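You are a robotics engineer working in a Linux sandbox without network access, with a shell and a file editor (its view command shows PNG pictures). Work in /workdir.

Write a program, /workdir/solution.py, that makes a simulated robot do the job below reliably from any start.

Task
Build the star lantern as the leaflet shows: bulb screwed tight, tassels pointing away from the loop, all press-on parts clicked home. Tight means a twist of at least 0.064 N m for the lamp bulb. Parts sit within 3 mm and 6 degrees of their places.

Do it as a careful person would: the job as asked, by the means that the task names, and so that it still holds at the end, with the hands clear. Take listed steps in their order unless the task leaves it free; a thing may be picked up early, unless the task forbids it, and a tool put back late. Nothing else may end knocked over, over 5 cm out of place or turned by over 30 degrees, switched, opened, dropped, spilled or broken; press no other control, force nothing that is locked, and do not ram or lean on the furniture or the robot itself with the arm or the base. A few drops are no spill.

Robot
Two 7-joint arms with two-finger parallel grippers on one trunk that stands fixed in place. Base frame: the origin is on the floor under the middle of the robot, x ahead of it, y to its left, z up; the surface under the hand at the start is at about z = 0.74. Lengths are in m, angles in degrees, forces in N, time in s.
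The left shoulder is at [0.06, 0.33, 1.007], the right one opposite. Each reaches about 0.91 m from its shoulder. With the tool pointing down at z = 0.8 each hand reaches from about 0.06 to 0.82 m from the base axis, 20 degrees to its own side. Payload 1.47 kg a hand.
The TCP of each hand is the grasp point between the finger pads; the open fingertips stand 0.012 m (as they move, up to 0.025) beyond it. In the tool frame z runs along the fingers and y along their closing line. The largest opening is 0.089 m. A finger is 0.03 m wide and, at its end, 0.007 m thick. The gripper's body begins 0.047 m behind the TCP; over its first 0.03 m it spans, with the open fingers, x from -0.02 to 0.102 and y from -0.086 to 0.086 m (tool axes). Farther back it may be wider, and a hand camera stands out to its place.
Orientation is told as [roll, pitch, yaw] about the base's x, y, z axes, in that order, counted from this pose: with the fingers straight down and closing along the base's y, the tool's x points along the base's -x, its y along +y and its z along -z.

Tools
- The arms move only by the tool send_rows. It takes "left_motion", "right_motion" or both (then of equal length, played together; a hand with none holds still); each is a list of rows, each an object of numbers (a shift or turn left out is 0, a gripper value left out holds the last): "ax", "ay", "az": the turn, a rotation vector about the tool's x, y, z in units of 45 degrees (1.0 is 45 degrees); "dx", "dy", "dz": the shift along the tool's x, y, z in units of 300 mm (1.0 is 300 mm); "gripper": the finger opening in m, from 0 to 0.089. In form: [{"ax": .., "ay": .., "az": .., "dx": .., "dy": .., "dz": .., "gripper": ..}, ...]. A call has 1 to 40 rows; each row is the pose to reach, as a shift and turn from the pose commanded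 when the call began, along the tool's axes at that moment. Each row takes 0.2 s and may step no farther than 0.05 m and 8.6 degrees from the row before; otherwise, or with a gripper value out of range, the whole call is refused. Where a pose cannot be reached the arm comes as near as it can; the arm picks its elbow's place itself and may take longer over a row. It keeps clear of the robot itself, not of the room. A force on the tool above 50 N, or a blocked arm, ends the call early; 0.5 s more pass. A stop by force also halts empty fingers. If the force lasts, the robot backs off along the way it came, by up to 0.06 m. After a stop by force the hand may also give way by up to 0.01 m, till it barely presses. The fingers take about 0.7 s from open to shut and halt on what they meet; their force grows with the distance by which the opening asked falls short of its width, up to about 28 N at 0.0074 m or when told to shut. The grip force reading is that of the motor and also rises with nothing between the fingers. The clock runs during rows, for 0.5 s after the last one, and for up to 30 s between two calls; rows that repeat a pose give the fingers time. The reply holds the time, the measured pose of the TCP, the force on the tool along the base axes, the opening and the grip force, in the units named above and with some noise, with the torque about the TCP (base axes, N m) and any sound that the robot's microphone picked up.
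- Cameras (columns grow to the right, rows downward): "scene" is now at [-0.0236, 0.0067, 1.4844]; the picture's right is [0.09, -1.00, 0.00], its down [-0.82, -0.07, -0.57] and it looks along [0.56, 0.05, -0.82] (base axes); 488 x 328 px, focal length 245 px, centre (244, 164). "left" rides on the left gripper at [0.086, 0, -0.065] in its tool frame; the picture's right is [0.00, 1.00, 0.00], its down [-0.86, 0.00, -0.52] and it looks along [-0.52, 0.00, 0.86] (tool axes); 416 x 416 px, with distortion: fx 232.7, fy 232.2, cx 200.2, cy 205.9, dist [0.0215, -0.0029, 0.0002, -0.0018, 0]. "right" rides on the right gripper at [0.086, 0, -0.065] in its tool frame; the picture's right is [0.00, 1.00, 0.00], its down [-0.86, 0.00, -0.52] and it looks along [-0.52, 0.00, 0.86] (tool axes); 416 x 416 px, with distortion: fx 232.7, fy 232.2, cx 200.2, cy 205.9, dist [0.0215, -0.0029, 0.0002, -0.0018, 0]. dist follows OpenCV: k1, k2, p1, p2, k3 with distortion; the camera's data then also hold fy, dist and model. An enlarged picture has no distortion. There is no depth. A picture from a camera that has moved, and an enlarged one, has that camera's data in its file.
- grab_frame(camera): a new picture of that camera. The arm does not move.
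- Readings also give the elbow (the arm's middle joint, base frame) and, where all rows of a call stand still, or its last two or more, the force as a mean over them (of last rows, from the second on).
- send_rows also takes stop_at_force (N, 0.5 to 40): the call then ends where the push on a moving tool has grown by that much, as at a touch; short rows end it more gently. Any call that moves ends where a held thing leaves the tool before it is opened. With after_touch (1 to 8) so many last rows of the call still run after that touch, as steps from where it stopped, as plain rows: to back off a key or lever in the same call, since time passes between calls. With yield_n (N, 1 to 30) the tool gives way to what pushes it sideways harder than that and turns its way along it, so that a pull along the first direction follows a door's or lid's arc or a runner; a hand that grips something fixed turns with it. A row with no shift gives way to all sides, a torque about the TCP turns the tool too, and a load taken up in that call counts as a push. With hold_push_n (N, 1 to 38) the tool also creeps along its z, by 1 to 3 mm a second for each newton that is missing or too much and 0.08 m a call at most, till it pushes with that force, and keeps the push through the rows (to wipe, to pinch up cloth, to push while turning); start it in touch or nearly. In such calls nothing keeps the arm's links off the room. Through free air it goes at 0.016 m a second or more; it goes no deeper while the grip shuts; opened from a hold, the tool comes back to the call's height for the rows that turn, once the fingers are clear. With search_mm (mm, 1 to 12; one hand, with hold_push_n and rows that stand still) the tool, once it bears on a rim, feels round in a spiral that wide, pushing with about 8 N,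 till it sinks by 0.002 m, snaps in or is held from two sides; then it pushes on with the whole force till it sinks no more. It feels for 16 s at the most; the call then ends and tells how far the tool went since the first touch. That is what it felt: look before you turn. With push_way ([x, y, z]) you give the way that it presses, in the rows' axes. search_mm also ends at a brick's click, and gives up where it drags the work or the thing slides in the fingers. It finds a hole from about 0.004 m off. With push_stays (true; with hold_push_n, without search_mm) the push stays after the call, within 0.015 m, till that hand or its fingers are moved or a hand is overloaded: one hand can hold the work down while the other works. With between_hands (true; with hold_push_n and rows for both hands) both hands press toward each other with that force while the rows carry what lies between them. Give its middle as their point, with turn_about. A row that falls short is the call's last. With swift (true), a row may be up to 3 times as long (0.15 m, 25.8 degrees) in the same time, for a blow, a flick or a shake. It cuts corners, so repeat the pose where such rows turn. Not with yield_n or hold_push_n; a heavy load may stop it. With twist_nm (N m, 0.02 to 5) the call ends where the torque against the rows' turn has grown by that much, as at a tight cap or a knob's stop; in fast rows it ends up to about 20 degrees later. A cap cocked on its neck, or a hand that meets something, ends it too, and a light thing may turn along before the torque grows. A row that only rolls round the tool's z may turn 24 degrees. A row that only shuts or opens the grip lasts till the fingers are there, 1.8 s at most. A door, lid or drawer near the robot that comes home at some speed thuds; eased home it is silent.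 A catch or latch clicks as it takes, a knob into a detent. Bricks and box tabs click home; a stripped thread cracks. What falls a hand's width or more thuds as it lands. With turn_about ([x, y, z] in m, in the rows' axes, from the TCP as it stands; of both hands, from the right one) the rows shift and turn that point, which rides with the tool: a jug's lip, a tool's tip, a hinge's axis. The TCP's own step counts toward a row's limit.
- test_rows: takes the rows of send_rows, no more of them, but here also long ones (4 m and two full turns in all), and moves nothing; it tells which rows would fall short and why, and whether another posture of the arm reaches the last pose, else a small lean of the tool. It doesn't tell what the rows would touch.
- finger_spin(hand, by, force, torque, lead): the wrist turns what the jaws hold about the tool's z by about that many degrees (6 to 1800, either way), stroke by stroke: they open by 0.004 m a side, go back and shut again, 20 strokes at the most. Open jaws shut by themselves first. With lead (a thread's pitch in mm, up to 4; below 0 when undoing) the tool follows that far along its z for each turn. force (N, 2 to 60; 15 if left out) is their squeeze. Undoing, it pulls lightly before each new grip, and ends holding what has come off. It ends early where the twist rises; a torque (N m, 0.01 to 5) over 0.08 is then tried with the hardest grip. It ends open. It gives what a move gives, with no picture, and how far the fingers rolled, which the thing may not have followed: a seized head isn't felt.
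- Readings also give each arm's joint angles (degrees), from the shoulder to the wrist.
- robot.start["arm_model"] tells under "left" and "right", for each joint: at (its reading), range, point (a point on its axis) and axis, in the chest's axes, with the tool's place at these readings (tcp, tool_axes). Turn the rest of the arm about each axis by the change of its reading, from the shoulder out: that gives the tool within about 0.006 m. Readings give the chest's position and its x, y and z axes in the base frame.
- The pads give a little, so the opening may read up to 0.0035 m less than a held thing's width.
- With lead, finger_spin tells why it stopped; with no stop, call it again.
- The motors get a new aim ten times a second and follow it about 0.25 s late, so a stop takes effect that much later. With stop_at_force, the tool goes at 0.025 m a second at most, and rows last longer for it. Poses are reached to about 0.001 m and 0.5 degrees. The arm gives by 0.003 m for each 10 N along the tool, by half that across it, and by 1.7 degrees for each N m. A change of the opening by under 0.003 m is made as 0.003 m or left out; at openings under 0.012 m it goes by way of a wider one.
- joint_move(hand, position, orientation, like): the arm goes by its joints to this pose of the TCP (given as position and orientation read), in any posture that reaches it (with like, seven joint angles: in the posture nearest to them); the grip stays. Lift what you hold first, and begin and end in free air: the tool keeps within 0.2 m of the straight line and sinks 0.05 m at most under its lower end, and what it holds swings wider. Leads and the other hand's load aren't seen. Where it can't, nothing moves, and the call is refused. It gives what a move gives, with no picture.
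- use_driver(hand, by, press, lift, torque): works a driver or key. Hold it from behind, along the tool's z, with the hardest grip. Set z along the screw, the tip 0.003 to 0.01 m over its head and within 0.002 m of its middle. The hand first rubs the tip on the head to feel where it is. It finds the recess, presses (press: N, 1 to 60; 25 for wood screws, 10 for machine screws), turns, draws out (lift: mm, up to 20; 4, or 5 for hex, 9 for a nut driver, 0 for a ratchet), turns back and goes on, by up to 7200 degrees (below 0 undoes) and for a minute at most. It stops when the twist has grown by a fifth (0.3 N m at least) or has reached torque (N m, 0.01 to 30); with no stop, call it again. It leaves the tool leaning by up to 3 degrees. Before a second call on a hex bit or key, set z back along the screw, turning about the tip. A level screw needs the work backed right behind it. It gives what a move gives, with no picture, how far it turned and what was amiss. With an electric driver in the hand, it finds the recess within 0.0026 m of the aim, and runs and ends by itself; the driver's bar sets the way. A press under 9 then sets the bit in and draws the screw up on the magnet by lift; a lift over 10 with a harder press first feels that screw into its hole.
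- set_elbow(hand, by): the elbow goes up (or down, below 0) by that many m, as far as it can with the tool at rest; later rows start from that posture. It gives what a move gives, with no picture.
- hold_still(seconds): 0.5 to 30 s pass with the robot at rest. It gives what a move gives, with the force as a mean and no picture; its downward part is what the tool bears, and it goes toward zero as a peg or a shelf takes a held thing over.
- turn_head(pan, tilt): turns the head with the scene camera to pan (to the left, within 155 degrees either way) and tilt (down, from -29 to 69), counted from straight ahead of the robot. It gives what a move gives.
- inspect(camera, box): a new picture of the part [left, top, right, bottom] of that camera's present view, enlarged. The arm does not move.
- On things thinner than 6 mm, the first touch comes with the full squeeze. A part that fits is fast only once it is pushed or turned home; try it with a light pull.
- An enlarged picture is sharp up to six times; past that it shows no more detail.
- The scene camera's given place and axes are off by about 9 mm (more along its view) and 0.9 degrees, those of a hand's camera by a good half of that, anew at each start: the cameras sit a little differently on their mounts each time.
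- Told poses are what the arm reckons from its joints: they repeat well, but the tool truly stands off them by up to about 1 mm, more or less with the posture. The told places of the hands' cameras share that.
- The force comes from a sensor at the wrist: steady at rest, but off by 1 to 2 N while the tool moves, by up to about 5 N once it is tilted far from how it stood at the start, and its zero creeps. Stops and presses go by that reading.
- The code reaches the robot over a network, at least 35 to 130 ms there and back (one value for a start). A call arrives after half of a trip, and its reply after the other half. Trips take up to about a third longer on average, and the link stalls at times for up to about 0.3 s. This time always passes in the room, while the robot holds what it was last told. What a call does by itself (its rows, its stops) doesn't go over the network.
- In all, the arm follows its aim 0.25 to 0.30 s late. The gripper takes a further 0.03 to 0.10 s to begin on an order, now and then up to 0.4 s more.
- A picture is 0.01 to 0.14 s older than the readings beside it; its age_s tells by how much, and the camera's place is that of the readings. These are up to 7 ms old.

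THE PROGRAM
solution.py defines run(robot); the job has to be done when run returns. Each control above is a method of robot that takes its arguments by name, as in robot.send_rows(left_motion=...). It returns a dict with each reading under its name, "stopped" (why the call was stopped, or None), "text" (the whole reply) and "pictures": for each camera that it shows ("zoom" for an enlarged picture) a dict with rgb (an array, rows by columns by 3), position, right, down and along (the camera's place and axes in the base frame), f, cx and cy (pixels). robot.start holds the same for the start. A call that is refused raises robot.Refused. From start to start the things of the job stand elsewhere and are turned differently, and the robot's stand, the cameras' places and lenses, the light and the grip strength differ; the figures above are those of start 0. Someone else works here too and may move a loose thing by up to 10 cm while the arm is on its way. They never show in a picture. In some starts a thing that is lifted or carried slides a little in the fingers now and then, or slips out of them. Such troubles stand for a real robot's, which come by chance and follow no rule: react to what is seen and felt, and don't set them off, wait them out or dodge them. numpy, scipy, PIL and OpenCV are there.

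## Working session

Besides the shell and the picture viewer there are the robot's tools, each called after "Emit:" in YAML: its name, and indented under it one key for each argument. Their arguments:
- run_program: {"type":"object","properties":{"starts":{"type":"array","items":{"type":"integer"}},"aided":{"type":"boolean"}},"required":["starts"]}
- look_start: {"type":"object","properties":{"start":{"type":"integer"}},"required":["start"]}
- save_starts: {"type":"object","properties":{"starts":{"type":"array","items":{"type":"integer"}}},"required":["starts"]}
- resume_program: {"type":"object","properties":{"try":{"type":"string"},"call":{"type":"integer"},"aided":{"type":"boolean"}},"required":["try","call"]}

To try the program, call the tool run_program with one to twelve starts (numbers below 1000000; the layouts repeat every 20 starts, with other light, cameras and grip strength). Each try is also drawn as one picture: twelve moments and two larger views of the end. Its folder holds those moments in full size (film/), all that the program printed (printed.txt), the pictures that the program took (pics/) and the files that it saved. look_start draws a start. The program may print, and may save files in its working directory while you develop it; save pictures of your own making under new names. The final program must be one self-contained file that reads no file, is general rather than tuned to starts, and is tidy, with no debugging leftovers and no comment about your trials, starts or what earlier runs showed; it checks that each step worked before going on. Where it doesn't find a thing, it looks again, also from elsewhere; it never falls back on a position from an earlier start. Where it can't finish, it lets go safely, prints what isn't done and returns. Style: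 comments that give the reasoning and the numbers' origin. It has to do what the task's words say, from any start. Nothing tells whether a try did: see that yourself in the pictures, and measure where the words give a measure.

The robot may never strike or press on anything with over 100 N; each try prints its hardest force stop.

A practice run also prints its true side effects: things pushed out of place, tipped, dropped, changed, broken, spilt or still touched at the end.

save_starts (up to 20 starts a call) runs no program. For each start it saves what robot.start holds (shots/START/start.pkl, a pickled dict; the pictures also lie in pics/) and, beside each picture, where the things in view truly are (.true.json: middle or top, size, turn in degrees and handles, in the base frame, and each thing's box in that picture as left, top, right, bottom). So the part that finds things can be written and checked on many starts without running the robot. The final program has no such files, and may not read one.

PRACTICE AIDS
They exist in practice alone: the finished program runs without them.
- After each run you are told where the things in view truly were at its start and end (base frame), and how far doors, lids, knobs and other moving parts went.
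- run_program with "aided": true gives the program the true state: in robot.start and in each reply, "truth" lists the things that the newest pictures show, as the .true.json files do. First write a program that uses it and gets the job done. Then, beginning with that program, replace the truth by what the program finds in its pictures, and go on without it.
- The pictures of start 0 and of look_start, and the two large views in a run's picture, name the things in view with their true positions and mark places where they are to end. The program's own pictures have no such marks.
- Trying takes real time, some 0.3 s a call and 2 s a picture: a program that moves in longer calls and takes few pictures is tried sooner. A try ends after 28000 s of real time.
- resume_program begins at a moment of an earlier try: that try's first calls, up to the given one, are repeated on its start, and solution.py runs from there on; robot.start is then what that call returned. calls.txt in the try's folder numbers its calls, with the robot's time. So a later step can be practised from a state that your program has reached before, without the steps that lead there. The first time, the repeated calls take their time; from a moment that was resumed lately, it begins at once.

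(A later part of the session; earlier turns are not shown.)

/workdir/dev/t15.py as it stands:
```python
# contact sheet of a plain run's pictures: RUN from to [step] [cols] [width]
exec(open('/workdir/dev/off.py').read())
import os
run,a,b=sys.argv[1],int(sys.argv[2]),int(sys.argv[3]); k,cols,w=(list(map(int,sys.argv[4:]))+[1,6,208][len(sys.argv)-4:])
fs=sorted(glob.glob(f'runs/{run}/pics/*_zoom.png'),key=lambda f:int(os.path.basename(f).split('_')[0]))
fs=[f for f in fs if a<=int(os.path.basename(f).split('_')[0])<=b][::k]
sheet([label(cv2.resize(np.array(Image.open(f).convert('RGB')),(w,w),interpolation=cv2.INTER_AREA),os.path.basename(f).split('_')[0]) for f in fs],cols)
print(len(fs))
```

```bash
cd /workdir; cmp solution.py keep/v5.py && echo same; ls runs/059_start404 && ls runs/059_start404/pics | grep -c png; sed -n 1,110p runs/059_start404/calls.txt | tr '\n' ';'; mkdir -p saved && cp -r runs/059_start404 saved/ && wc -l dev/p*.py
```

```text
same
calls.txt
film
film.png
pics
printed.txt
solution.py
475
1 0.0 s inspect;2 0.1 s inspect;3 0.2 s inspect;4 2.8 s joint_move;5 4.5 s joint_move;6 6.2 s joint_move;7 7.4 s turn_head;8 7.4 s inspect;9 7.5 s inspect;10 8.5 s inspect;11 11.5 s joint_move;12 14.2 s joint_move;13 14.3 s inspect;14 18.7 s joint_move;15 18.8 s inspect;16 23.3 s joint_move;17 23.4 s inspect;18 28.0 s joint_move;19 28.1 s inspect;20 31.4 s joint_move;21 31.4 s inspect;22 39.1 s joint_move;23 41.8 s joint_move;24 44.7 s joint_move;25 44.8 s inspect;26 48.3 s joint_move;27 48.4 s inspect;28 53.0 s joint_move;29 53.1 s inspect;30 57.8 s joint_move;31 57.8 s inspect;32 61.1 s joint_move;33 61.2 s inspect;34 69.6 s joint_move;35 69.7 s inspect;36 70.8 s inspect;37 70.8 s inspect;38 70.9 s inspect;39 96.9 s joint_move;40 96.9 s inspect;41 99.9 s joint_move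;42 99.9 s inspect;43 103.0 s joint_move;44 103.0 s inspect;45 112.6 s send_rows;46 118.4 s joint_move;47 118.5 s inspect;48 120.2 s send_rows;49 121.5 s joint_move;50 121.6 s inspect;51 123.8 s joint_move;52 127.8 s joint_move;53 128.9 s joint_move;54 128.9 s inspect;55 131.3 s joint_move;56 131.3 s inspect;57 139.3 s joint_move;58 139.3 s inspect;59 139.4 s inspect;60 139.5 s inspect;61 147.3 s joint_move;62 147.3 s inspect;63 150.3 s joint_move;64 150.3 s inspect;65 152.2 s joint_move;66 155.3 s joint_move;67 156.3 s joint_move;68 156.4 s inspect;69 165.7 s joint_move;70 171.3 s joint_move;71 172.4 s joint_move;72 172.4 s inspect;73 174.2 s joint_move;74 176.7 s joint_move;75 177.8 s joint_move;76 177.8 s inspect;77 180.5 s joint_move;78 184.7 s joint_move;79 185.8 s joint_move;80 185.8 s inspect;81 196.0 s send_rows;82 197.7 s joint_move;83 197.7 s inspect;84 199.4 s send_rows;85 201.9 s joint_move;86 207.9 s joint_move;87 210.0 s joint_move;88 210.1 s inspect;89 212.6 s joint_move;90 215.7 s joint_move;91 217.0 s joint_move;92 217.0 s inspect;93 218.4 s joint_move;94 221.5 s joint_move;95 222.4 s joint_move;96 222.4 s inspect;97 231.0 s joint_move;98 231.1 s inspect;99 231.2 s inspect;100 231.2 s inspect;101 239.0 s send_rows;102 245.0 s joint_move;103 245.1 s inspect;104 247.2 s send_rows;105 248.8 s joint_move;106 248.9 s inspect;107 253.3 s joint_move;108 253.4 s inspect;109 254.6 s joint_move;110 256.7 s joint_move;   180 dev/p1_geom.py
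   201 dev/p2_model.py
   351 dev/p3_vision.py
   201 dev/p4_arm.py
   343 dev/p5_world.py
   798 dev/p6_job.py
  2074 total
```

View /workdir/runs/059_start404/film.png

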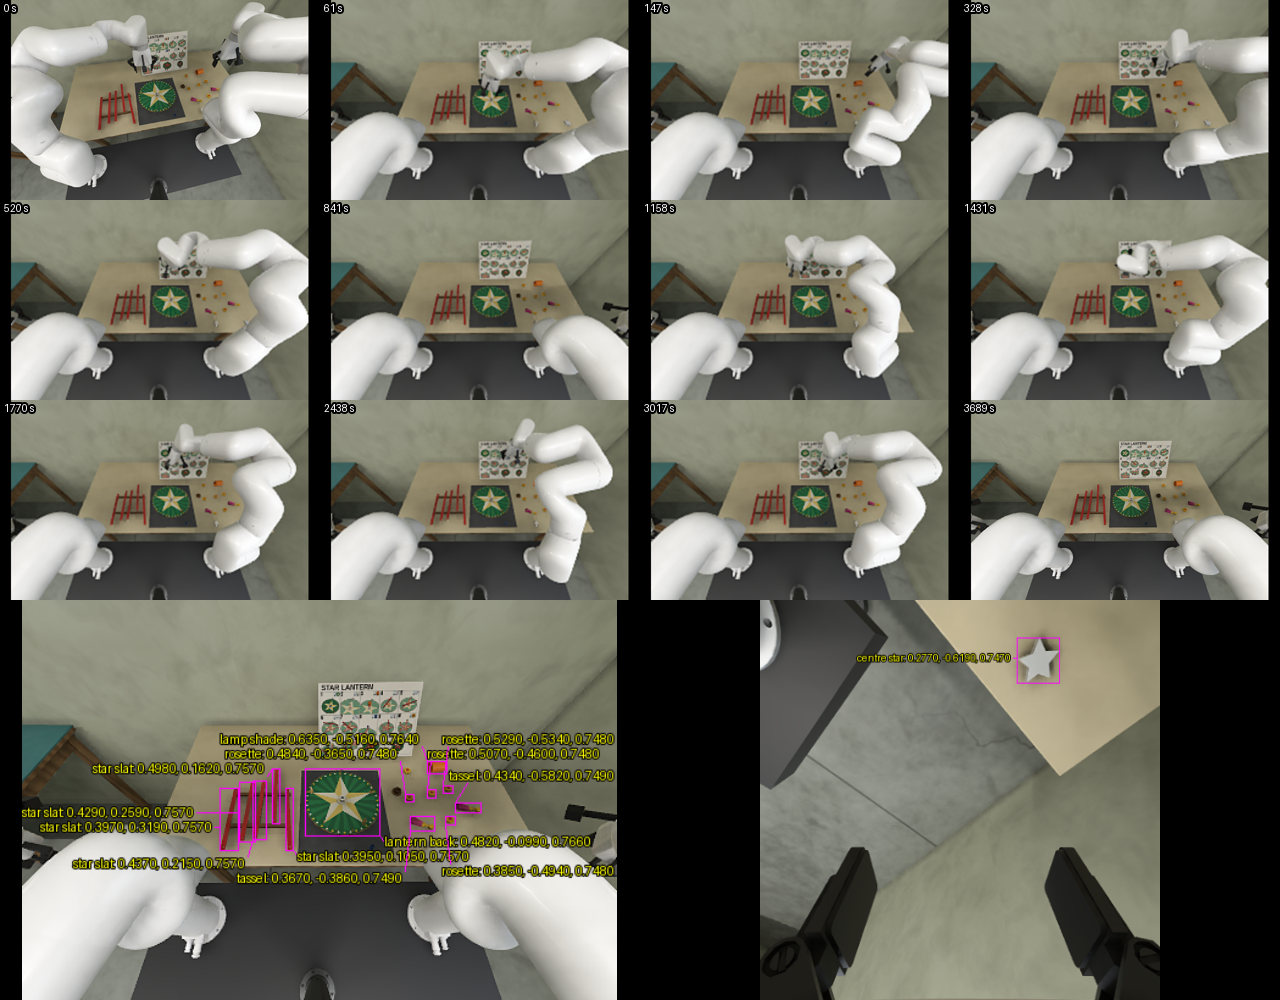

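```bash
cd /workdir && python dev/t15.py 059_start404 1 125 1 7 180
```

```text
43
```

View /workdir/pics/m.png

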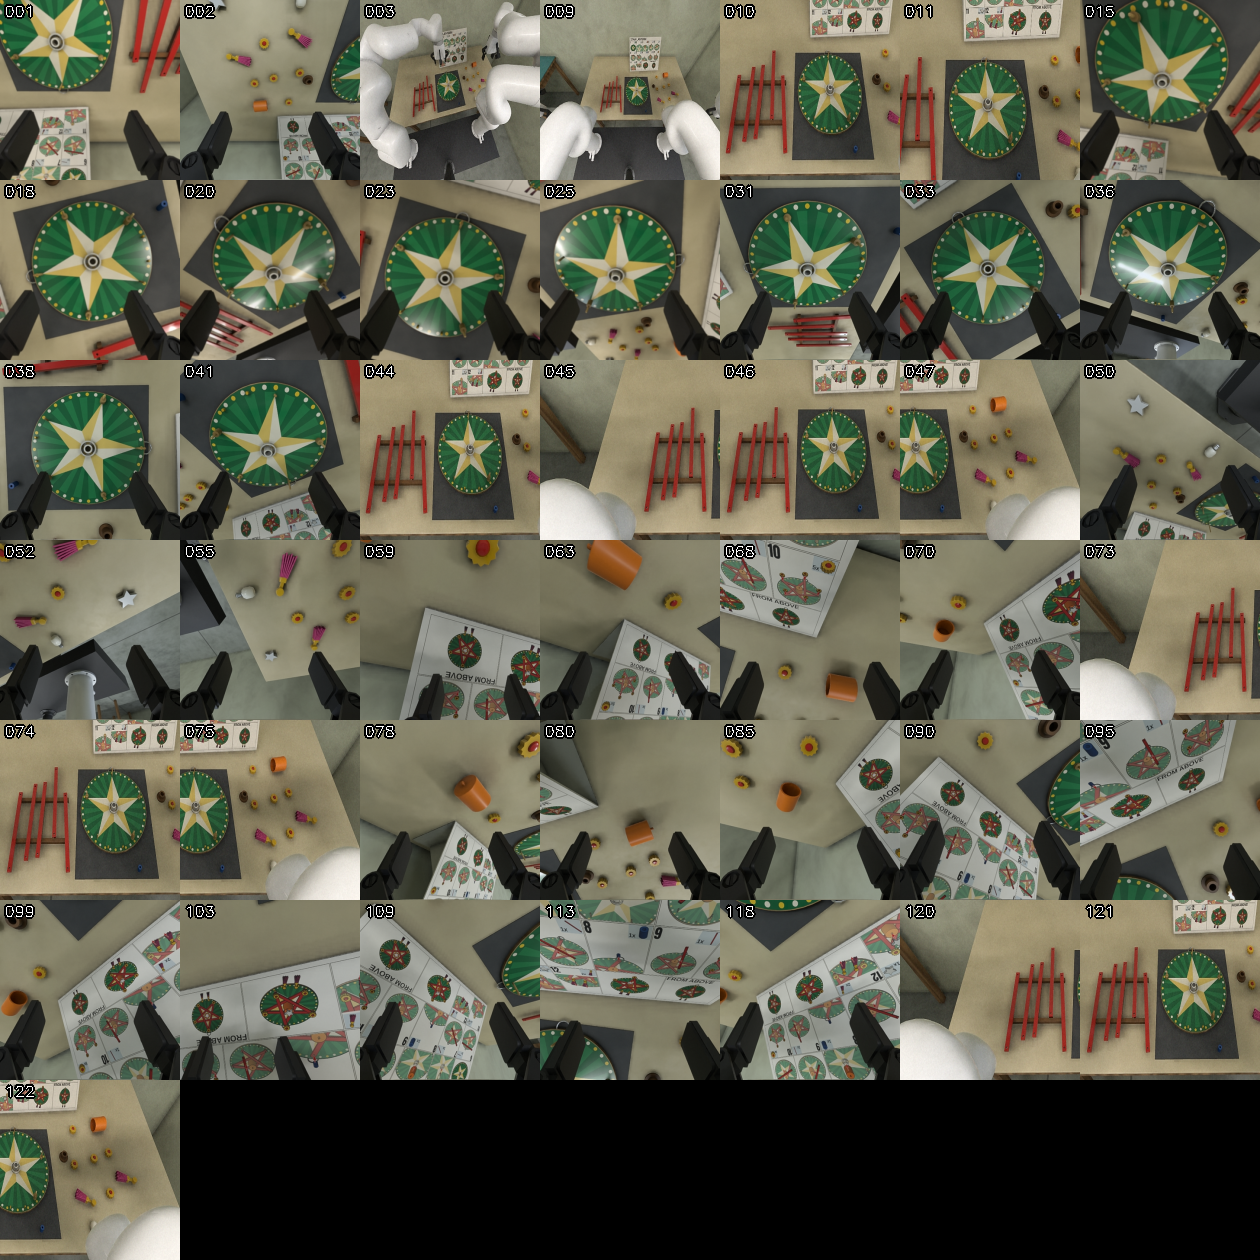

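```bash
cd /workdir && cat dev/p5_world.py
```

```text
# ---------------------------------------------------------------------------------------------
# What is where

@dataclass(eq=False)
class Thing:
    part: Part
    pose: np.ndarray

    @property
    def cloud(self):
        return apply(self.pose, self.part.shape.cloud)

    @property
    def middle(self):
        return apply(self.pose, self.part.shape.middle)


def right_way_up(views, part, T):
    """T, or T upside down: a rosette or the star has much the same outline both ways, but its hole is dark."""
    def hole_seen(T):
        spots = apply(T, [polar(r, a) * MM for r in (0.7, 1.5, 5) for a in range(0, 360, 30)])
        darkness = []
        for view in views:
            if apply(inv(T), view.eye)[2] < -0.4 * norm(view.eye - T[:3, 3]) and view.sees(spots).all():
                colours = view.sample(view.project(spots)[None])
                dome = coloured(colours, ('red',)).mean()  # a rosette's top
                darkness.append(1 - np.percentile(colours[0, :24, 0], 20) / np.median(colours[0, 24:, 0]) - dome)
        return max(darkness, default=0.12)

    if part.reversible:
        return T if T[2, 2] > -0.1 else part.flipped(T)
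    return max(T, part.flipped(T), key=hole_seen) if part in (ROSETTE, STAR) else T


def locate(views, part, guesses, reach=4 * MM):
    """The best fit of a loose part from the guesses: its pose and score."""
    if part is not SLAT:
        return likeliest(fit(views, part.shape, T, (3, 3, 1.5, 1.5, 1.5, 6), reach=reach) for T in guesses)
    # A slat may lie aslant or on its edge; where a view cannot tell, it is more likely to lie flat.
    middle, best = pose(SLAT.shape.middle), (guesses[0], 0)
    for roll, T in itertools.product((0, 90, 45, -45), guesses):
        known = np.degrees(np.arctan2(T[2, 1], T[2, 2]))
        roll = known if abs(known) > 10 else roll
        T = T @ middle @ turn(X, roll - known) @ inv(middle)
        result = settle(views, SLAT.shape, T, (4, 4, 4, 6 if roll % 90 else 0.1, 2, 0.9), 0.82)
        best = max(best, result, key=lambda result: result[1] + 0.04 * (result[0][2, 2] > 0.99))
        if best[1] > 0.7 or abs(known) > 10:
            break
    return right_way_up(views, SLAT, best[0]), best[1]


def turned_like(T, near):
    """Of the five poses in which the lantern's print looks as at T, the one that is turned least from near."""
    return min((T @ turn(Z, 72 * k) for k in range(5)), key=lambda U: apart(U, near)[1])


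def reconcile(sightings, height):
    """The camera's mount and the lantern's pose that suit all (view, pose) sightings, with its face at that height."""
    def lantern(x):
        return pose(x[6:9]) @ turn(Z, x[9])

    def misses(x):
        rows = [apply(view.told @ nudge(x[:6]), points) - apply(lantern(x), marks)
                for (view, _), points in zip(sightings, seen)]
        return np.r_[np.ravel(rows), [x[8] - height] * 4] / MM

    if len(sightings) < 3:
        raise Trouble('the lantern was not seen from enough sides')
    # Each view tells the lantern's turn by itself; the one that most of them agree on holds.
    _, first = min(sightings, key=lambda a: sum(apart(a[1], b[1])[1] for b in sightings))
    marks = PRINT.star[::2]
    seen = [apply(inv(view.place) @ turned_like(T, first), marks) for view, T in sightings]
    x = np.r_[np.zeros(6), first[:3, 3], heading(first[:, 0])]
    for loss in ('soft_l1', 'cauchy'):  # the second pass disregards a view that went wrong
        x = least_squares(misses, x, loss=loss, x_scale='jac').x
    return nudge(x[:6]), lantern(x)


class Table:
    """The lantern, the loose parts and whatever else stands in the way."""

    def __init__(self, arms):
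        self.height, self.lantern, self.leaflet = TABLE, None, None
        self.fitted, self.loose, self.clutter = [], [], np.empty((0, 3))
        self.first = None   # the lantern's pose as the hands first measured it
        self.laid_out = []  # the parts as they lay at first: places where a part may be put down
        # Each arm stands on a column of about 0.07 m radius under its shoulder.
        self.walls = np.array([arm.shoulder + polar(0.075, a, z) for arm in arms
                               for a in range(0, 360, 10) for z in np.arange(-0.27, 0.08, 0.015)])

    def assembly(self):
        return [(FITTINGS, self.lantern)] + [(step.part.shape, self.lantern @ step.seat) for step in self.fitted]

    def obstacles(self, without=None):
        clouds = [self.walls, self.clutter] + [thing.cloud for thing in self.loose if thing is not without]
        if self.lantern is not None:
            clouds += [apply(T, shape.cloud) for shape, T in self.assembly() + [(BACK, self.lantern)]]
        return np.vstack(clouds)

    def clearance(self, T, gap, points, held=None):
        """The room round a hand at T. What lies below the fingertips is left to the caller."""
        hand = fingers(round(gap / MM))
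        local = apply(inv(T), points)
        beside = (points[:, 2] > apply(T, hand.corners)[:, 2].min()) & (norm(local, axis=1) < 0.14)
        room = min(hand.distance(local[beside]),
                   BULK.distance(local[norm(local + 0.15 * Z, axis=1) < 0.25]) - 5 * MM,
                   apply(T, BULK.corners)[:, 2].min() - self.height - MAT - 5 * MM)
        if held:
            part, G = held
            room = min(room, part.shape.distance(apply(inv(G), local[norm(local, axis=1) < 0.25])))
        return room

    # ----- the lantern

    def track_lantern(self, view, guess=None, play=(2, 2, 1, 0.2, 0.2, 1)):
        """The lantern's pose in a view that shows it within a few millimetres of the guess, or None."""
        def fitted(U):
            view.blockers = others + [(shape, U @ inv(self.lantern) @ T) for shape, T in self.assembly()]
            return fit([view], PRINT, U, play, reach=2 * max(play[:2]) * MM)

        def merit(result):
            return result[1] + 0.06 * (apart(result[0], guess)[1] < 4.5)

        others, guess = view.blockers, self.lantern if guess is None else guess
        best, start = fitted(guess), None
        # Each dot may pass for a neighbour, as when the lantern has turned with the bulb. So it is tried at each
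        # multiple of their spacing, until none fits better.
        while start is None or merit(best) > merit(start) + 0.03:
            start = best
            best = max([start] + [fitted(start[0] @ turn(Z, angle)) for angle in range(-36, 36, 9) if angle], key=merit)
        view.blockers = others
        return turned_like(best[0], guess) if best[1] > 0.55 else None

    def find_lantern(self, view, play, levels=(0,)):
        """The lantern's pose wherever the view shows it, or None. It may seem to lie higher by any of the levels."""
        T, score = likeliest(search_lantern(view, (0.15, -0.45), (0.9, 0.45), self.height + FACE + z) for z in levels)
        if score < 0.2:
            return None
        if self.lantern is None:
            self.lantern = T
        T = self.track_lantern(view, turned_like(T, self.lantern), play)
        return None if T is None else self.track_lantern(view, self.right_way_round(view, T), play)

    def right_way_round(self, view, T):
        """T, turned as the posts, collars, pegs and slats demand: unlike the print, they don't repeat every 72 degrees.

        The true turn scores 0.1 to 0.4 more than the others. Once it is known, it takes that much to overrule it.
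        """
        def merit(U):
            view.blockers = others + [(step.part.shape, U @ step.seat) for step in self.fitted if step not in slats]
            known = self.first is not None and apart(U, self.lantern)[1] < 36
            return fit([view], frame, U, [0.01] * 6, reach=0)[1] + 0.12 * known

        others, slats = view.blockers, [step for step in self.fitted if step.part is SLAT]
        frame = Shape(*FITTINGS.pieces, *(SLAT.shape.placed(step.seat)[0] for step in slats))
        T = max((T @ turn(Z, 72 * k) for k in range(5)), key=merit)
        view.blockers = others
        return T

    def balance(self, view):
        """Takes the camera's colour cast from the white halves of the printed star's points."""
        spots = apply(self.lantern, PRINT.whites)
        colours = view.sample(view.project(spots[view.sees(spots)])[None])[0]
        view.camera.white = view.camera.white * np.median(colours, axis=0)

    def on_lantern(self, points, margin=0.0):
        return norm((points - self.lantern[:3, 3])[..., :2], axis=-1) < DISC + margin

    def room(self, lantern, shapes, points):
        """How far (shape, pose) pairs on the lantern stay from what stands on the table, seen from above."""
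        flat = apply(inv(lantern), points[points[:, 2] < self.height + 0.04]) * [1, 1, 0] - 3 * MM * Z
        return min(shape.distance(apply(inv(T), flat)) for shape, T in shapes)

    def in_the_way(self, thing, step):
        return (self.on_lantern(thing.middle)
                or self.room(self.lantern, [(step.part.shape, step.seat)], thing.cloud) < 10 * MM)

    def roomier(self):
        """A move of the lantern that takes the tassels' tails clear of all that is fixed, or None if they are.

        They hang low beyond the rim. The move leaves the lantern as near as may be to where it stood at first.
        """
        def moved(x, y, angle):
            return pose([x * MM, y * MM, 0]) @ self.lantern @ turn(Z, angle)

        fixed = np.vstack([self.walls, self.clutter])
        fixed = fixed[self.on_lantern(fixed, 0.15)]
        tails = [(TASSEL.shape, step.seat) for step in STEPS if step.part is TASSEL]
        if self.room(self.lantern, tails, fixed) > 4 * MM:
            return None
        around = np.vstack([fixed] + [thing.cloud for thing in self.loose if not self.on_lantern(thing.middle)])
        body = [(BACK, np.eye(4))] + [(TASSEL.shape, step.seat) for step in self.fitted if step.part is TASSEL]
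        needed = min(self.room(self.lantern, body, around), 5 * MM) - MM
        moves = np.mgrid[-50:51:10, -50:51:10, -45:46:3].reshape(3, -1).T
        for move in sorted(moves, key=lambda move: np.dot(apart(moved(*move), self.first), (1 / MM, 1))):
            if self.room(moved(*move), tails, fixed) > 10 * MM and all(
                    self.room(moved(*move * share), body, around) > needed for share in np.linspace(0.2, 1, 5)):
                return moved(*move) @ inv(self.lantern)
        return None

    # ----- the rest

    def find_leaflet(self, view):
        """Marks the leaflet as a wall that rises from the first white behind the lantern."""
        centre = self.lantern[:3, 3]
        grid = level_grid(centre + [DISC + 0.025, -0.4, 0], centre + [0.42, 0.4, 0], self.height, 4 * MM)
        white = cv2.morphologyEx((view.chart(('white',), grid) > 0).astype(np.uint8), cv2.MORPH_CLOSE, np.ones((9, 9)))
        count, labels, stats, _ = cv2.connectedComponentsWithStats(white)
        if count > 1:
            sheet = labels == stats[1:, 4].argmax() + 1
            columns = np.flatnonzero(sheet.any(0))
            foot = grid[sheet.argmax(0)[columns], columns]
        else:
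            foot = grid[0]
        wall = np.array([spot + [0.1 * z, 0, z] for spot in foot[::3] for z in np.arange(0, 0.3, 0.012)])
        self.walls = np.vstack([self.walls, wall])
        self.leaflet = np.vstack([foot + [x, y, 0] for x in (-0.008, 0.3) for y in (-0.008, 0.008)])

    def unexplained(self, view, grid):
        """Where a grid shows neither the lantern, the leaflet nor a part that is known already."""
        free = ~self.on_lantern(grid) & ~covered(view, [self.leaflet], grid)
        for shape, T in self.assembly() + [(thing.part.shape, thing.pose) for thing in self.loose]:
            free &= ~covered(view, shape.placed(T), grid)
        return free

    def find_clutter(self, view, low, high):
        """Maps a rectangle anew. The slats' rails and the bulb's cup are brown, as is the lantern's edge."""
        grid = level_grid(low, high, self.height + 10 * MM, 2 * MM)
        brown = (view.chart(('brown',), grid) > 0) & self.unexplained(view, grid)
        brown &= ~covered(view, BACK.placed(self.lantern), grid, 3)
        brown = cv2.morphologyEx(brown.astype(np.uint8), cv2.MORPH_OPEN, np.ones((3, 3)))
        outside = ((self.clutter[:, :2] < low[:2]) | (self.clutter[:, :2] > high[:2])).any(1)
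        self.clutter = np.vstack([self.clutter[outside], grid[::2, ::2][brown[::2, ::2] > 0] + 2 * MM * Z])

    def known(self, part):
        return [thing for thing in self.loose if thing.part is part]

    def missing(self, part):
        """How many parts of a kind are still needed, but not known to lie anywhere."""
        return sum(step.part is part for step in STEPS if step not in self.fitted) - len(self.known(part))

    def gather(self, *areas):
        """Searches for the missing parts. Each area is a view, and two corners of a rectangle."""
        for part in PARTS:
            if self.missing(part) <= 0:
                continue
            floor = self.height + (RAILS if part is SLAT else MAT / 2)
            fits = [locate([view], part, guesses) for view, low, high in areas
                    for guesses in search_part(view, part, low, high, floor, functools.partial(self.unexplained, view))]
            for T, score in sorted(fits, key=lambda result: -result[1]):
                thing = Thing(part, T)
                twice = any(part.shape.distance(apply(inv(other.pose), thing.middle[None])) < 6 * MM
                            for other in self.known(part))
                if score > 0.5 and self.missing(part) > 0 and not twice:
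                    self.loose.append(thing)

    def identify(self, view, thing):
        """Searches for a known part anew: from afar, one end of it may have been taken for the other."""
        part, reach = thing.part, norm(np.ptp(thing.cloud, axis=0)) / 2 + 5 * MM
        self.loose.remove(thing)
        found = search_part(view, part, thing.middle - reach, thing.middle + reach, thing.cloud[:, 2].min(),
                            functools.partial(self.unexplained, view))
        self.loose.append(thing)
        guesses = [T for guesses in found for T in guesses if norm(apply(T, part.shape.middle) - thing.middle) < 0.025]
        T = right_way_up([view], part, locate([view], part, [thing.pose] + guesses)[0])
        thing.pose = part.nearest(T, thing.pose)

    def review(self, view, low, high):
        """Checks that the parts in a rectangle still lie as they did, and searches for those that don't."""
        for thing in list(self.loose):
            cloud = thing.cloud
            inside = ((cloud[:, :2] > low[:2]) & (cloud[:, :2] < high[:2])).all(1)
            if np.mean(inside & view.sees(cloud)) > 0.6:
                thing.pose, score = locate([view], thing.part, [thing.pose], 6 * MM)
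                if score < 0.5:
                    self.loose.remove(thing)
        self.gather((view, low, high))

    def evidence(self, view, part):
        """For each pixel: 1 where a part that is not known yet shows, -1 where none does, 0 where one can't tell."""
        known = [Thing(step.part, self.lantern @ step.seat) for step in self.fitted] + self.loose
        alike, others = [self.leaflet] + FITTINGS.placed(self.lantern), []
        for thing in known:
            group = alike if set(thing.part.colours) & set(part.colours) else others
            group.extend(thing.part.shape.placed(thing.pose))
        printed = view.mask([apply(self.lantern, patch) for patch in PRINT.patches(part.colours)])
        mistakable = view.mask(alike) | printed & ~binary_erosion(view.mask(others), iterations=3, border_value=1)
        hidden = view.mask(others + [piece for shape, T in view.blockers for piece in shape.placed(T)])
        image = view.raw / view.camera.white
        found = coloured(image, part.colours)
        if 'white' in part.colours:  # among the slats it lies in the shade, but nothing else is grey there
            found |= coloured(image, ('grey',)) & view.mask([apply(self.lantern, PRINT.dots)])
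        found = np.uint8(found & ~mistakable)
        _, labels, stats, _ = cv2.connectedComponentsWithStats(cv2.morphologyEx(found, cv2.MORPH_OPEN, np.ones((3, 3))))
        # Specks tell nothing, nor do patches far too large for the part, such as a pale floor or glare.
        largest = 1.5 * norm(np.ptp(part.shape.corners, axis=0)) * view.focal / (view.eye[2] - self.height)
        fitting = (stats[:, 2:4].max(1) < largest)[labels] & (labels > 0)
        return np.pad(np.where(fitting, 1, (found | mistakable | hidden) - 1.0)[1:-1, 1:-1], 1)

    def find_fallen(self, part, views, spot, reach, seat=None, hints=()):
        """Searches several views round a spot for a part that may lie anyhow, or in its seat.

        Returns the likeliest thing and its score.
        """
        def fitted(T, method, *arguments):
            showing = [view for view in views if view.sees(apply(T, shape.cloud)).mean() > 0.4]
            if len(showing) < 2:
                return T, 0
            T, score = method(showing, shape, T, *arguments)
            inner = apply(T, shape.middle + 0.85 * (shape.cloud - shape.middle))
            colour = sum(view.chart(part.colours, inner[None]).mean() for view in showing) / len(showing)
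            least = -0.5 if 'white' in part.colours else 0  # shaded faces don't pass for white
            return T, score * (colour > least and inner[:, 2].min() > self.height - 3 * MM)

        shape = part.shape
        low, high = np.r_[spot[:2] - reach, self.height - MM], np.r_[spot[:2] + reach, self.height + 0.09]
        guesses = search_space(views, [self.evidence(view, part) for view in views], shape, low, high) if views else []
        if part is BULB:  # only its globe is white, which leaves open where the screw points
            guesses = [pose(apply(T, 30 * MM * Z)) @ turn(Z, angle) @ turn(Y, 90) @ pose(-30 * MM * Z)
                       for T in guesses[:2] for angle in range(0, 360, 20)]
        else:
            guesses += [U for T in guesses[:2] for U in part.levelled(T)]
        fits = [fitted(T, fit, (3, 3, 3, 8, 8, 8), np.eye(3), 4 * MM) for T in [*guesses, *hints]]
        fits.sort(key=lambda result: -result[1])
        fits = [fitted(T, settle, (3, 3, 3, 6, 6, 6), 0.7) for T, score in fits[:2]
                if score > max(0.2, fits[0][1] - 0.1)]
        if seat is not None:
            fits += [fitted(T, fit, (0.5, 0.5, 2, 1, 1, 3)) for T in part.variants(seat, (0, 4 * MM))]
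        T, score = likeliest(fits)
        return Thing(part, right_way_up(views, part, T)), score

    def in_place(self, step, T):
        """Whether a part at T is on its posts, peg or socket, with nothing left to do but press or screw it."""
        seat = self.lantern @ step.seat
        ends = np.array([[-0.119, 0, 0], [0.119, 0, 0]]) if step.part is SLAT else np.zeros((1, 3))
        off = step.part.nearest(inv(seat) @ T, np.eye(4))
        shifts = apply(off, ends) - ends
        highest = 3 * MM if step.part in (SLAT, BEAD) else step.entry - 2 * MM
        return bool(norm(shifts[:, :2], axis=1).max() < 2.5 * MM
                    and -3 * MM < shifts[:, 2].min() and shifts[:, 2].max() < highest
                    and off[2, 2] > np.cos(np.radians(10)) and abs(heading(off[:, 0])) < 4.5)
```

```bash
cd /workdir && sed -n 1,400p dev/p6_job.py
```

```text
# ---------------------------------------------------------------------------------------------
# The job

@dataclass
class Plan:
    cost: float
    arm: Arm = None
    thing: Thing = None
    grip: np.ndarray = None     # the tool's pose in the part's axes
    width: float = None         # the part's, between the pads
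    direct: bool = None         # whether it can go straight to its place, or has to be turned over first
    lookout: np.ndarray = None  # from where the hand first looks at it
    joints: np.ndarray = None


def grown(points, margin):
    return np.vstack([points + margin * side * axis for axis in (X, Y, Z) for side in (1, -1)])


def awkwardness(T):
    """The cost of a tool's lean. Over 60 degrees its body would lie on the table; sideways, a finger soon does."""
    return (tilt(T) / 25) ** 2 + 4 * T[2, 1] ** 2 if tilt(T) < 60 and abs(T[2, 1]) < 0.75 else np.inf


def attitudes(part, grip):
    """The ways to lay a part on the level 0 with that grip, the best first: each a cost and a pose. Upright is best."""
    ways = []
    for axis, angle in part.lays:
        T = part.lying(min((turn(axis, angle) @ spin for spin in part.turns()), key=lambda T: awkwardness(T @ grip)), 0)
        cost = min(abs(angle), 180 - abs(angle) * part.reversible) / 8 + awkwardness(T @ grip)
        if cost < np.inf and apply(T @ grip, BULK.corners)[:, 2].min() > 12 * MM:
            ways.append((cost, T))
    return sorted(ways, key=lambda way: way[0])


def deepest(frame, width, floors):
    """How far to the side of a hold the pads reach farthest over it, and how far that is.

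    Each floor is a pose of the part, and the height above which the fingertips have to stay then.
    """
    xs, depths = np.linspace(-10, 10, 9) * MM, 12 * MM
    for T, floor in floors:
        x, y, z, height = (T @ frame)[2]
        lowest = height + x * xs - abs(x) * PAD - abs(y) * ((width + OPENING) / 2 + 8 * MM)
        depths = np.minimum(depths, (lowest - floor) / -z)
    best = np.argmax(depths - 0.2 * np.abs(xs))
    return xs[best], depths[best]


def grips(thing):
    """The grips with which a thing can go straight to its place: each a cost, the tool in its axes, and a width."""
    part, heights, options = thing.part, thing.cloud[:, 2], []
    floor = heights.min() + min(0.12 * np.ptp(heights), 2 * MM)
    likes = part.turns() + [part.flipped(spin) for spin in part.turns() if part.reversible]
    for hold, lean, like in itertools.product(part.holds, range(-72, 73, 8), likes):
        frame = hold.frame @ turn(Y, lean) @ DOWN
        T = thing.pose @ like @ frame
        if awkwardness(T) < np.inf and abs(T[2, 1]) < 0.4:
            x, depth = deepest(frame, hold.width, [(thing.pose @ like, floor), (np.eye(4), part.bare)])
            if depth > -1.5 * MM:
                cost = hold.cost + (lean / 40) ** 2 + awkwardness(T) + max(0, 1.5 - depth / MM)
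                options.append((cost, like @ frame @ pose([x, 0, depth - fingertip(hold.width)]), hold.width))
    return options


def squeezed(points, x, tip):
    """How pads round x that reach to tip meet points in tool axes: the cost, and the two sides' y; or None."""
    def between(margin):
        return points[(np.abs(points[:, 0] - x) < PAD + margin) & (points[:, 2] < tip + margin)]

    inner = between(-2 * MM)
    if len(inner) < 4:
        return None
    low, high = inner[:, 1].min(), inner[:, 1].max()
    if not 4 * MM < high - low < 0.089 - 6 * MM or np.ptp(between(3 * MM)[:, 1]) > high - low + 1.5 * MM:
        return None  # too wide, or a wedge that would squirt out
    a, b = (inner[np.abs(inner[:, 1] - side) < 0.7 * MM, ::2] for side in (low, high))
    skew = norm(np.maximum(a.min(0) - b.max(0), b.min(0) - a.max(0)).clip(0)) / (high - low)
    return (8 * skew, low, high) if skew < 0.4 else None


def pinches(thing):
    """Like grips, but of any kind: these only serve to lay a thing down in the open, and more upright."""
    part, options = thing.part, []
    points = apply(thing.pose, np.vstack([part.shape.cloud, part.shape.corners])) - thing.middle
    yaws = np.r_[heading(thing.pose[:, 0]) + np.arange(0, 360, 18), heading(thing.pose[:, 2]) + np.arange(0, 360, 90)]
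    xs, rises = np.array([0, 10, -10, 20, -20, 35, -35, 60, -60]) * MM, np.array([1.5, 5, 9]) * MM
    for yaw, lean in itertools.product(yaws, range(-55, 56, 11)):
        R = turn(Z, yaw) @ turn(Y, lean) @ DOWN
        local, found = points @ R[:3, :3], []
        for x, rise in itertools.product(xs, rises):
            tip = min(12 * MM, (R[2, 0] * x - abs(R[2, 0]) * PAD - points[:, 2].min() - rise) / -R[2, 2])
            if pinch := squeezed(local, x, tip):
                cost, low, high = pinch
                T = pose(thing.middle) @ R @ pose([x, (low + high) / 2, tip - fingertip(high - low)])
                found.append((cost + 30 * abs(x) + 200 * rise + awkwardness(R), inv(thing.pose) @ T, high - low))
        for more, _ in attitudes(part, found[0][1])[:1] if found else ():
            options += [(cost + more + 5, grip, width) for cost, grip, width in found]  # 5 for the detour
    return options


class Job:
    def __init__(self, robot):
        self.link = Link(robot)
        self.arms = self.left, self.right = Arm(self.link, 'left'), Arm(self.link, 'right')
        self.table = Table(self.arms)
        self.scene = Camera(self.link, 'scene')
        self.parked = set()
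        self.stock, self.trail = 1, []  # how many parts of the present kind should be found, and where to start
        self.tried = []                 # the tool's poses in grips that have not got the part any farther
        self.origin = None              # the tool's pose as it took the part that it holds
        self.begun = None               # the step that was tried last
        self.askew = []                 # the steps whose parts have snapped on askew

    # ----- getting about

    def headroom(self, arm, T, points):
        """The room that a travelling hand has at T, with what it holds. It keeps 40 mm off the table."""
        return min(self.table.clearance(T, arm.gap, points, arm.held), arm.lowest(T) - self.table.height - 0.04,
                   fingers(round(arm.gap / MM)).distance(apply(inv(T), points)))

    def way_is_clear(self, arm, postures, points, margin):
        """Whether the hand passes everything by the margin as the joints turn evenly from posture to posture.

        Only close to the first and the last it may have as little room as it has there.
        """
        ends = [arm.chain.forward(postures[k])[0] for k in (0, -1)]
        rooms = [self.headroom(arm, T, points) - 2 * MM for T in ends]
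        for start, end in itertools.pairwise(postures):
            count = int(np.abs(end - start).max() / 3) + 3
            path = [arm.chain.forward(joints)[0] for joints in np.linspace(start, end, count)]
            places = np.array([T[:3, 3] for T in path])
            if (norm(places - np.linspace(places[0], places[-1], count), axis=1).max() > 0.18
                    or places[:, 2].min() < places[[0, -1], 2].min() - 0.04):
                return False  # joint_move would take another way than this one
            for T in path:
                needed = min(margin, *(room + 10 * margin * apart(T, U)[0] for room, U in zip(rooms, ends)))
                if self.headroom(arm, T, points) < needed:
                    return False
        return True

    def ways(self, arm, T, joints):
        """Ways to T in that posture, as lists of poses with their postures: straight, higher, nearer the robot."""
        for up, back in ((0, 0), (0.04, 0), (0.1, 0), (0.1, 0.1), (0.2, 0.15), (0.2, 0.25), (0.1, -0.1), (0.2, -0.15)):
            for pieces in (1, 2, 3):
                legs, way, start = [], [], arm.joints
                for U, near in ((arm.aim, arm.joints), (T, joints)):
                    out = (U[:3, 3] - arm.shoulder) * [1, 1, 0]
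                    U = pose(up * Z - out / norm(out) * min(max(norm(out) - 0.35, 0), back)) @ U
                    legs.append((U, arm.chain.inverse(U, near)))
                for U, end in [leg for leg in legs if up and arm.chain.strain(leg[1]) < np.inf] + [(T, joints)]:
                    share = pieces if np.abs(end - start).max() > 45 else 1
                    way += [(arm.chain.forward(q)[0], q) for q in np.linspace(start, end, share + 1)[1:-1]] + [(U, end)]
                    start = end
                yield way

    def travel(self, arm, T, joints):
        """Takes the hand to T by the first way that is clear. The robot refuses those that come near itself."""
        self.parked.discard(arm)
        points = self.table.obstacles()
        for margin in (20 * MM, 8 * MM, 2 * MM):
            for way in self.ways(arm, T, joints):
                if self.way_is_clear(arm, [arm.joints] + [q for _, q in way], points, margin):
                    with contextlib.suppress(Refusal):
                        for U, q in way:
                            arm.swing(U, q)
                        return
        raise Trouble(f'no clear way for the {arm.name} arm')

    def choose(self, arm, options, start=None):
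        """The cheapest of (cost, poses) options, with the posture's strain and the way there added."""
        start = arm.joints if start is None else start
        best = np.inf, None, None
        for cost, poses in sorted(options, key=lambda option: option[0]):
            if cost >= best[0]:
                break
            strain, joints = arm.chain.posture(*poses)
            strain += 80 * max(0, 0.35 - norm(poses[0][:2, 3] - arm.shoulder[:2] * [1, -1]))  # the other arm is there
            if joints is not None and cost + strain + np.abs(joints - start).max() / 200 < best[0]:
                best = cost + strain + np.abs(joints - start).max() / 200, poses, joints
        return best

    def visit(self, arm, poses, costs=itertools.repeat(0)):
        """Takes the hand to the cheapest and easiest of the poses."""
        points = self.table.obstacles()
        _, chosen, joints = self.choose(arm, [(cost, [T]) for cost, T in zip(costs, poses)
                                              if self.table.clearance(T, arm.gap, points) > 0.02])
        if chosen is None:
            raise Trouble(f'out of the {arm.name} arm\'s reach')
        self.travel(arm, chosen[0], joints)

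    def park(self, arm):
        """Beside its own shoulder a hand is out of the other's way and out of the head's view."""
        if arm not in self.parked:
            spot = [0.15, 1.85 * arm.shoulder[1], self.table.height + 0.26]
            self.visit(arm, [pose(spot) @ turn(Z, a) @ DOWN for a in range(0, 360, 45)])
            self.parked.add(arm)

    def use(self, arm):
        self.park(self.left if arm is self.right else self.right)

    def go_handiest(self, options, gap):
        """Takes the arm that does it best to the first pose of the cheapest option. Returns it, and the poses."""
        choices = [(self.choose(arm, options), arm) for arm in self.arms]
        (_, poses, joints), arm = min(choices, key=lambda choice: choice[0][0] + (choice[1] in self.parked))
        if poses is None:
            raise Trouble('neither arm can get at it')
        self.use(arm)
        arm.set_gap(gap)
        self.travel(arm, poses[0], joints)
        return arm, poses

    def facing(self, arm, target, distance, yaw, tilt=0):
        """The tool's pose in which its camera looks at the target from that distance."""
        T = turn(Z, yaw) @ turn(Y, tilt) @ DOWN
        return pose(target - apply(T @ arm.lens, distance * Z)) @ T

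    def face(self, arm, spot, sides, leans, views=()):
        """Takes the hand to where its camera looks at a spot in about one of the directions, unlike the views."""
        ways = list(itertools.product(sides, (0.23, 0.28), (0, 25, -25, 50, -50), leans))
        poses = [self.facing(arm, spot, distance, side + yaw, lean) for side, distance, yaw, lean in ways]
        costs = [(yaw / 40) ** 2 + (lean / 25) ** 2
                 + 9 * any(apart(T @ arm.lens, view.place)[0] < 0.08 for view in views)
                 for T, (_, _, yaw, lean) in zip(poses, ways)]
        self.visit(arm, poses, costs)

    # ----- learning the scene

    def scene_view(self, low, high):
        corners = block((low[0], high[0]), (low[1], high[1]), (self.table.height,)) / MM
        return self.scene.zoom(corners, self.scene.whole.place)

    def calibrate(self, arm):
        """Finds how the hand's camera sits on its mount: from all sides it must show the same lantern."""
        self.use(arm)
        table, sightings = self.table, []
        centre = table.lantern[:3, 3]
        outward = heading(centre - arm.shoulder)
        levels = np.arange(-21, 22, 7) * MM  # along its view the camera may be off by a good 15 mm
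        for yaw, lean in ((60, 0), (120, 30), (180, 0), (240, 30), (300, 0), (90, -15), (270, -15)):
            with contextlib.suppress(Trouble):
                if len(sightings) < 5:
                    self.visit(arm, [self.facing(arm, centre, 0.26, outward + yaw, lean)])
                    view = arm.look()
                    if (T := table.find_lantern(view, (4, 4, 6, 1, 1, 2), levels)) is not None:
                        sightings.append((view, T))
        views = [view for view, _ in sightings]
        for _ in range(2):  # with the mount roughly right, the fits start closer and know what the hand hides
            arm.camera.mount, table.lantern = reconcile(sightings, table.height + FACE)
            sightings = [(view, T) for view in views
                         if (T := table.track_lantern(view, play=(2, 2, 2, 1, 1, 1))) is not None]
        if sum(apart(T, table.lantern)[0] < 2 * MM for _, T in sightings) < 3:
            raise Trouble(f'the views of the {arm.name} hand do not agree')
        table.balance(sightings[0][0])

    def spot_lantern(self):
        """Finds the lantern with the head's camera, turning the head if need be. Returns the view."""
        for arm in self.arms:
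            self.park(arm)
        for pan, down in ((0, 55), (20, 50), (-20, 50), (0, 62)):
            self.link.call('turn_head', pan=pan, tilt=down)
            self.scene.look()
            view = self.scene_view((0.25, -0.35), (0.85, 0.35))
            T = self.table.find_lantern(view, (5, 5, 10, 1, 1, 2))
            if T is not None:
                self.table.lantern = T
                return view
        raise Trouble('the lantern was not found')

    def prepare(self):
        table = self.table
        first, seen = self.spot_lantern(), table.lantern
        view = self.scene_view(seen[:3, 3] - [0.2, 0.3, 0], seen[:3, 3] + [0.42, 0.3, 0])
        table.balance(view)
        table.find_leaflet(view)
        for arm in self.arms:
            self.calibrate(arm)
        table.first = table.lantern
        # The head's camera is set right by the lantern as the hands have measured it.
        for arm in self.arms:
            self.park(arm)
        seen = table.find_lantern(self.scene_view((0.25, -0.35), (0.85, 0.35)), (5, 5, 10, 1, 1, 2))
        if seen is None:
            raise Trouble('the lantern was not found again')
        self.scene.mount = inv(first.told) @ table.lantern @ inv(turned_like(seen, table.lantern)) @ first.place
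        for area in self.survey():
            table.find_clutter(*area)
        for corner in np.array([[0.3, -0.5, 0], [0.3, 0.5, 0]]):  # the shoulders hide these from the head
            if any(table.missing(part) for part in PARTS if (part is SLAT) == (corner[1] > 0)):
                table.gather(*((view, corner - 0.18, corner + 0.18) for view in self.views_round(corner, 0.2)))
        table.laid_out = [Thing(thing.part, thing.pose) for thing in table.loose]

    def survey(self):
        """Searches the table with the head's camera."""
        for arm in self.arms:
            self.park(arm)
        areas = [(self.scene_view(low, high), low, high) for low, high in
                 (((0.2, 0.05), (0.88, 0.7)), ((0.2, -0.33), (0.88, 0.33)), ((0.2, -0.7), (0.88, -0.05)))]
        self.table.gather(*areas)
        return areas

    def views_round(self, spot, reach):
        """Pictures from three sides, by a hand's camera, of what lies within reach of a spot."""
        table, views = self.table, []
        spot = np.r_[spot[:2], table.height + 0.02]
        arm = min(self.arms, key=lambda arm: norm(arm.shoulder - spot))
        self.use(arm)
        arm.set_gap(0.089)
        for side in heading(spot - arm.shoulder) + np.array([70, 180, 290]):
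            try:
                self.face(arm, spot, [side], (0, 15, -15, 30, -30), views)
            except Trouble:
                continue
            view = arm.look(grown(spot, reach))
            T = table.track_lantern(view) if table.on_lantern(spot, 0.03) else None
            if T is not None:  # the lantern ties the views together better than the joints do
                view.told = table.lantern @ inv(T) @ view.told
            view.blockers += table.assembly()
            views.append(view)
        return views

    def hunt(self, step, spot):
        """Searches round a spot for the step's part, and looks closer at what seems to be it."""
        table, part = self.table, step.part
        seat, views = table.lantern @ step.seat, self.views_round(spot, 0.2)
        seat = seat if norm(spot - seat[:3, 3]) < 0.12 else None
        thing, score = table.find_fallen(part, views, spot, 0.18, seat)
        if 0.3 < score < 0.8:
            reach = norm(np.ptp(thing.cloud, axis=0)) / 2 + 0.03
            closer = self.views_round(thing.middle, reach)
            better = table.find_fallen(part, closer, thing.middle, reach, seat, [thing.pose])
            if better[1] > 0.5 or score < 0.65:
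                thing, score = better
        if score > 0.5:
            table.loose.append(thing)
        table.gather(*((view, spot - 0.15, spot + 0.15) for view in views))

    def find(self, step):
        """Searches until the stock of the step's part is known: along its trail, with the head, then everywhere."""
        table, tried = self.table, []
        start = self.trail[-1] if self.trail else np.array([0.4, 0.5 if step.part is SLAT else -0.3, 0])
        sweep = sorted((np.array([x, y, 0]) for x in (0.34, 0.52, 0.7) for y in np.arange(-0.5, 0.6, 0.2)),
                       key=lambda spot: norm((spot - start)[:2]))
        for spot in self.trail[-1:] + [None] + self.trail[::-1] + sweep:
            if len(table.known(step.part)) >= self.stock:
                return
            if spot is None:
                self.survey()
            elif all(norm((spot - other)[:2]) > 0.08 for other in tried):
                tried.append(spot)
                self.hunt(step, spot)
        self.stock = 1
        if not table.known(step.part):
            raise Missing(f'no {step.part.name} was found')

    def see_lantern(self, view):
        """The lantern slides at a light push, so it is measured anew each time."""
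        table = self.table
        T = table.track_lantern(view)
        if T is None:
            T = table.find_lantern(view, (3, 3, 1, 0.2, 0.2, 2))
        if T is None:
            raise Trouble('the lantern is not where it was')
        table.lantern = T

    # ----- planning a grip

    def room_cost(self, T, gap, points, held=None):
        room = self.table.clearance(T, gap, points, held)
        return 4 * max(0, 1 - room / (10 * MM)) ** 2 if room > 0 else np.inf

    def hover(self, T, step):
        """The pose above T at which the part is carried: its underside 22 mm higher than the shade's peg."""
        return raised(T, 85 * MM - step.seat[2, 3])

    def seatings(self, step, grip, width, points):
        """The options for putting a part in its place with that grip."""
        poses = [self.table.lantern @ step.seat @ spin @ grip for spin in step.part.turns()]
        return [(self.room_cost(raised(T, max(0, -step.part.bare)), width + RELEASE, points), [self.hover(T, step), T])
                for T in poses]

    def plan(self, arm, thing, options, step):
        """The best of the grips for this arm. With a step, it has to reach the part's place as well."""
        part, points = thing.part, self.table.obstacles(without=thing)
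        best, placings = Plan(np.inf), {}
        for cost, grip, width in sorted(options, key=lambda option: option[0]):
            if cost >= best.cost:
                break
            T = thing.pose @ grip
            cost += self.room_cost(T, width + OPENING, points)
            cost += 2 * sum(np.less(apart(T, U), (0.02, 20)).all() for U in self.tried)
            if cost >= best.cost or BULK.distance(apply(inv(grip), part.shape.cloud)) < 5 * MM:
                continue
            aside = T[:3, 1] * [1, 1, 0] * np.sign(T[:3, 1] @ (arm.shoulder - T[:3, 3]))
            lookout = pose(0.11 * Z + 0.05 * aside) @ T
            cost, _, joints = self.choose(arm, [(cost + self.room_cost(lookout, 0.089, points), [lookout, T])])
            if step and cost < best.cost:
                upright = inv(part.nearest(inv(grip), DOWN))
```

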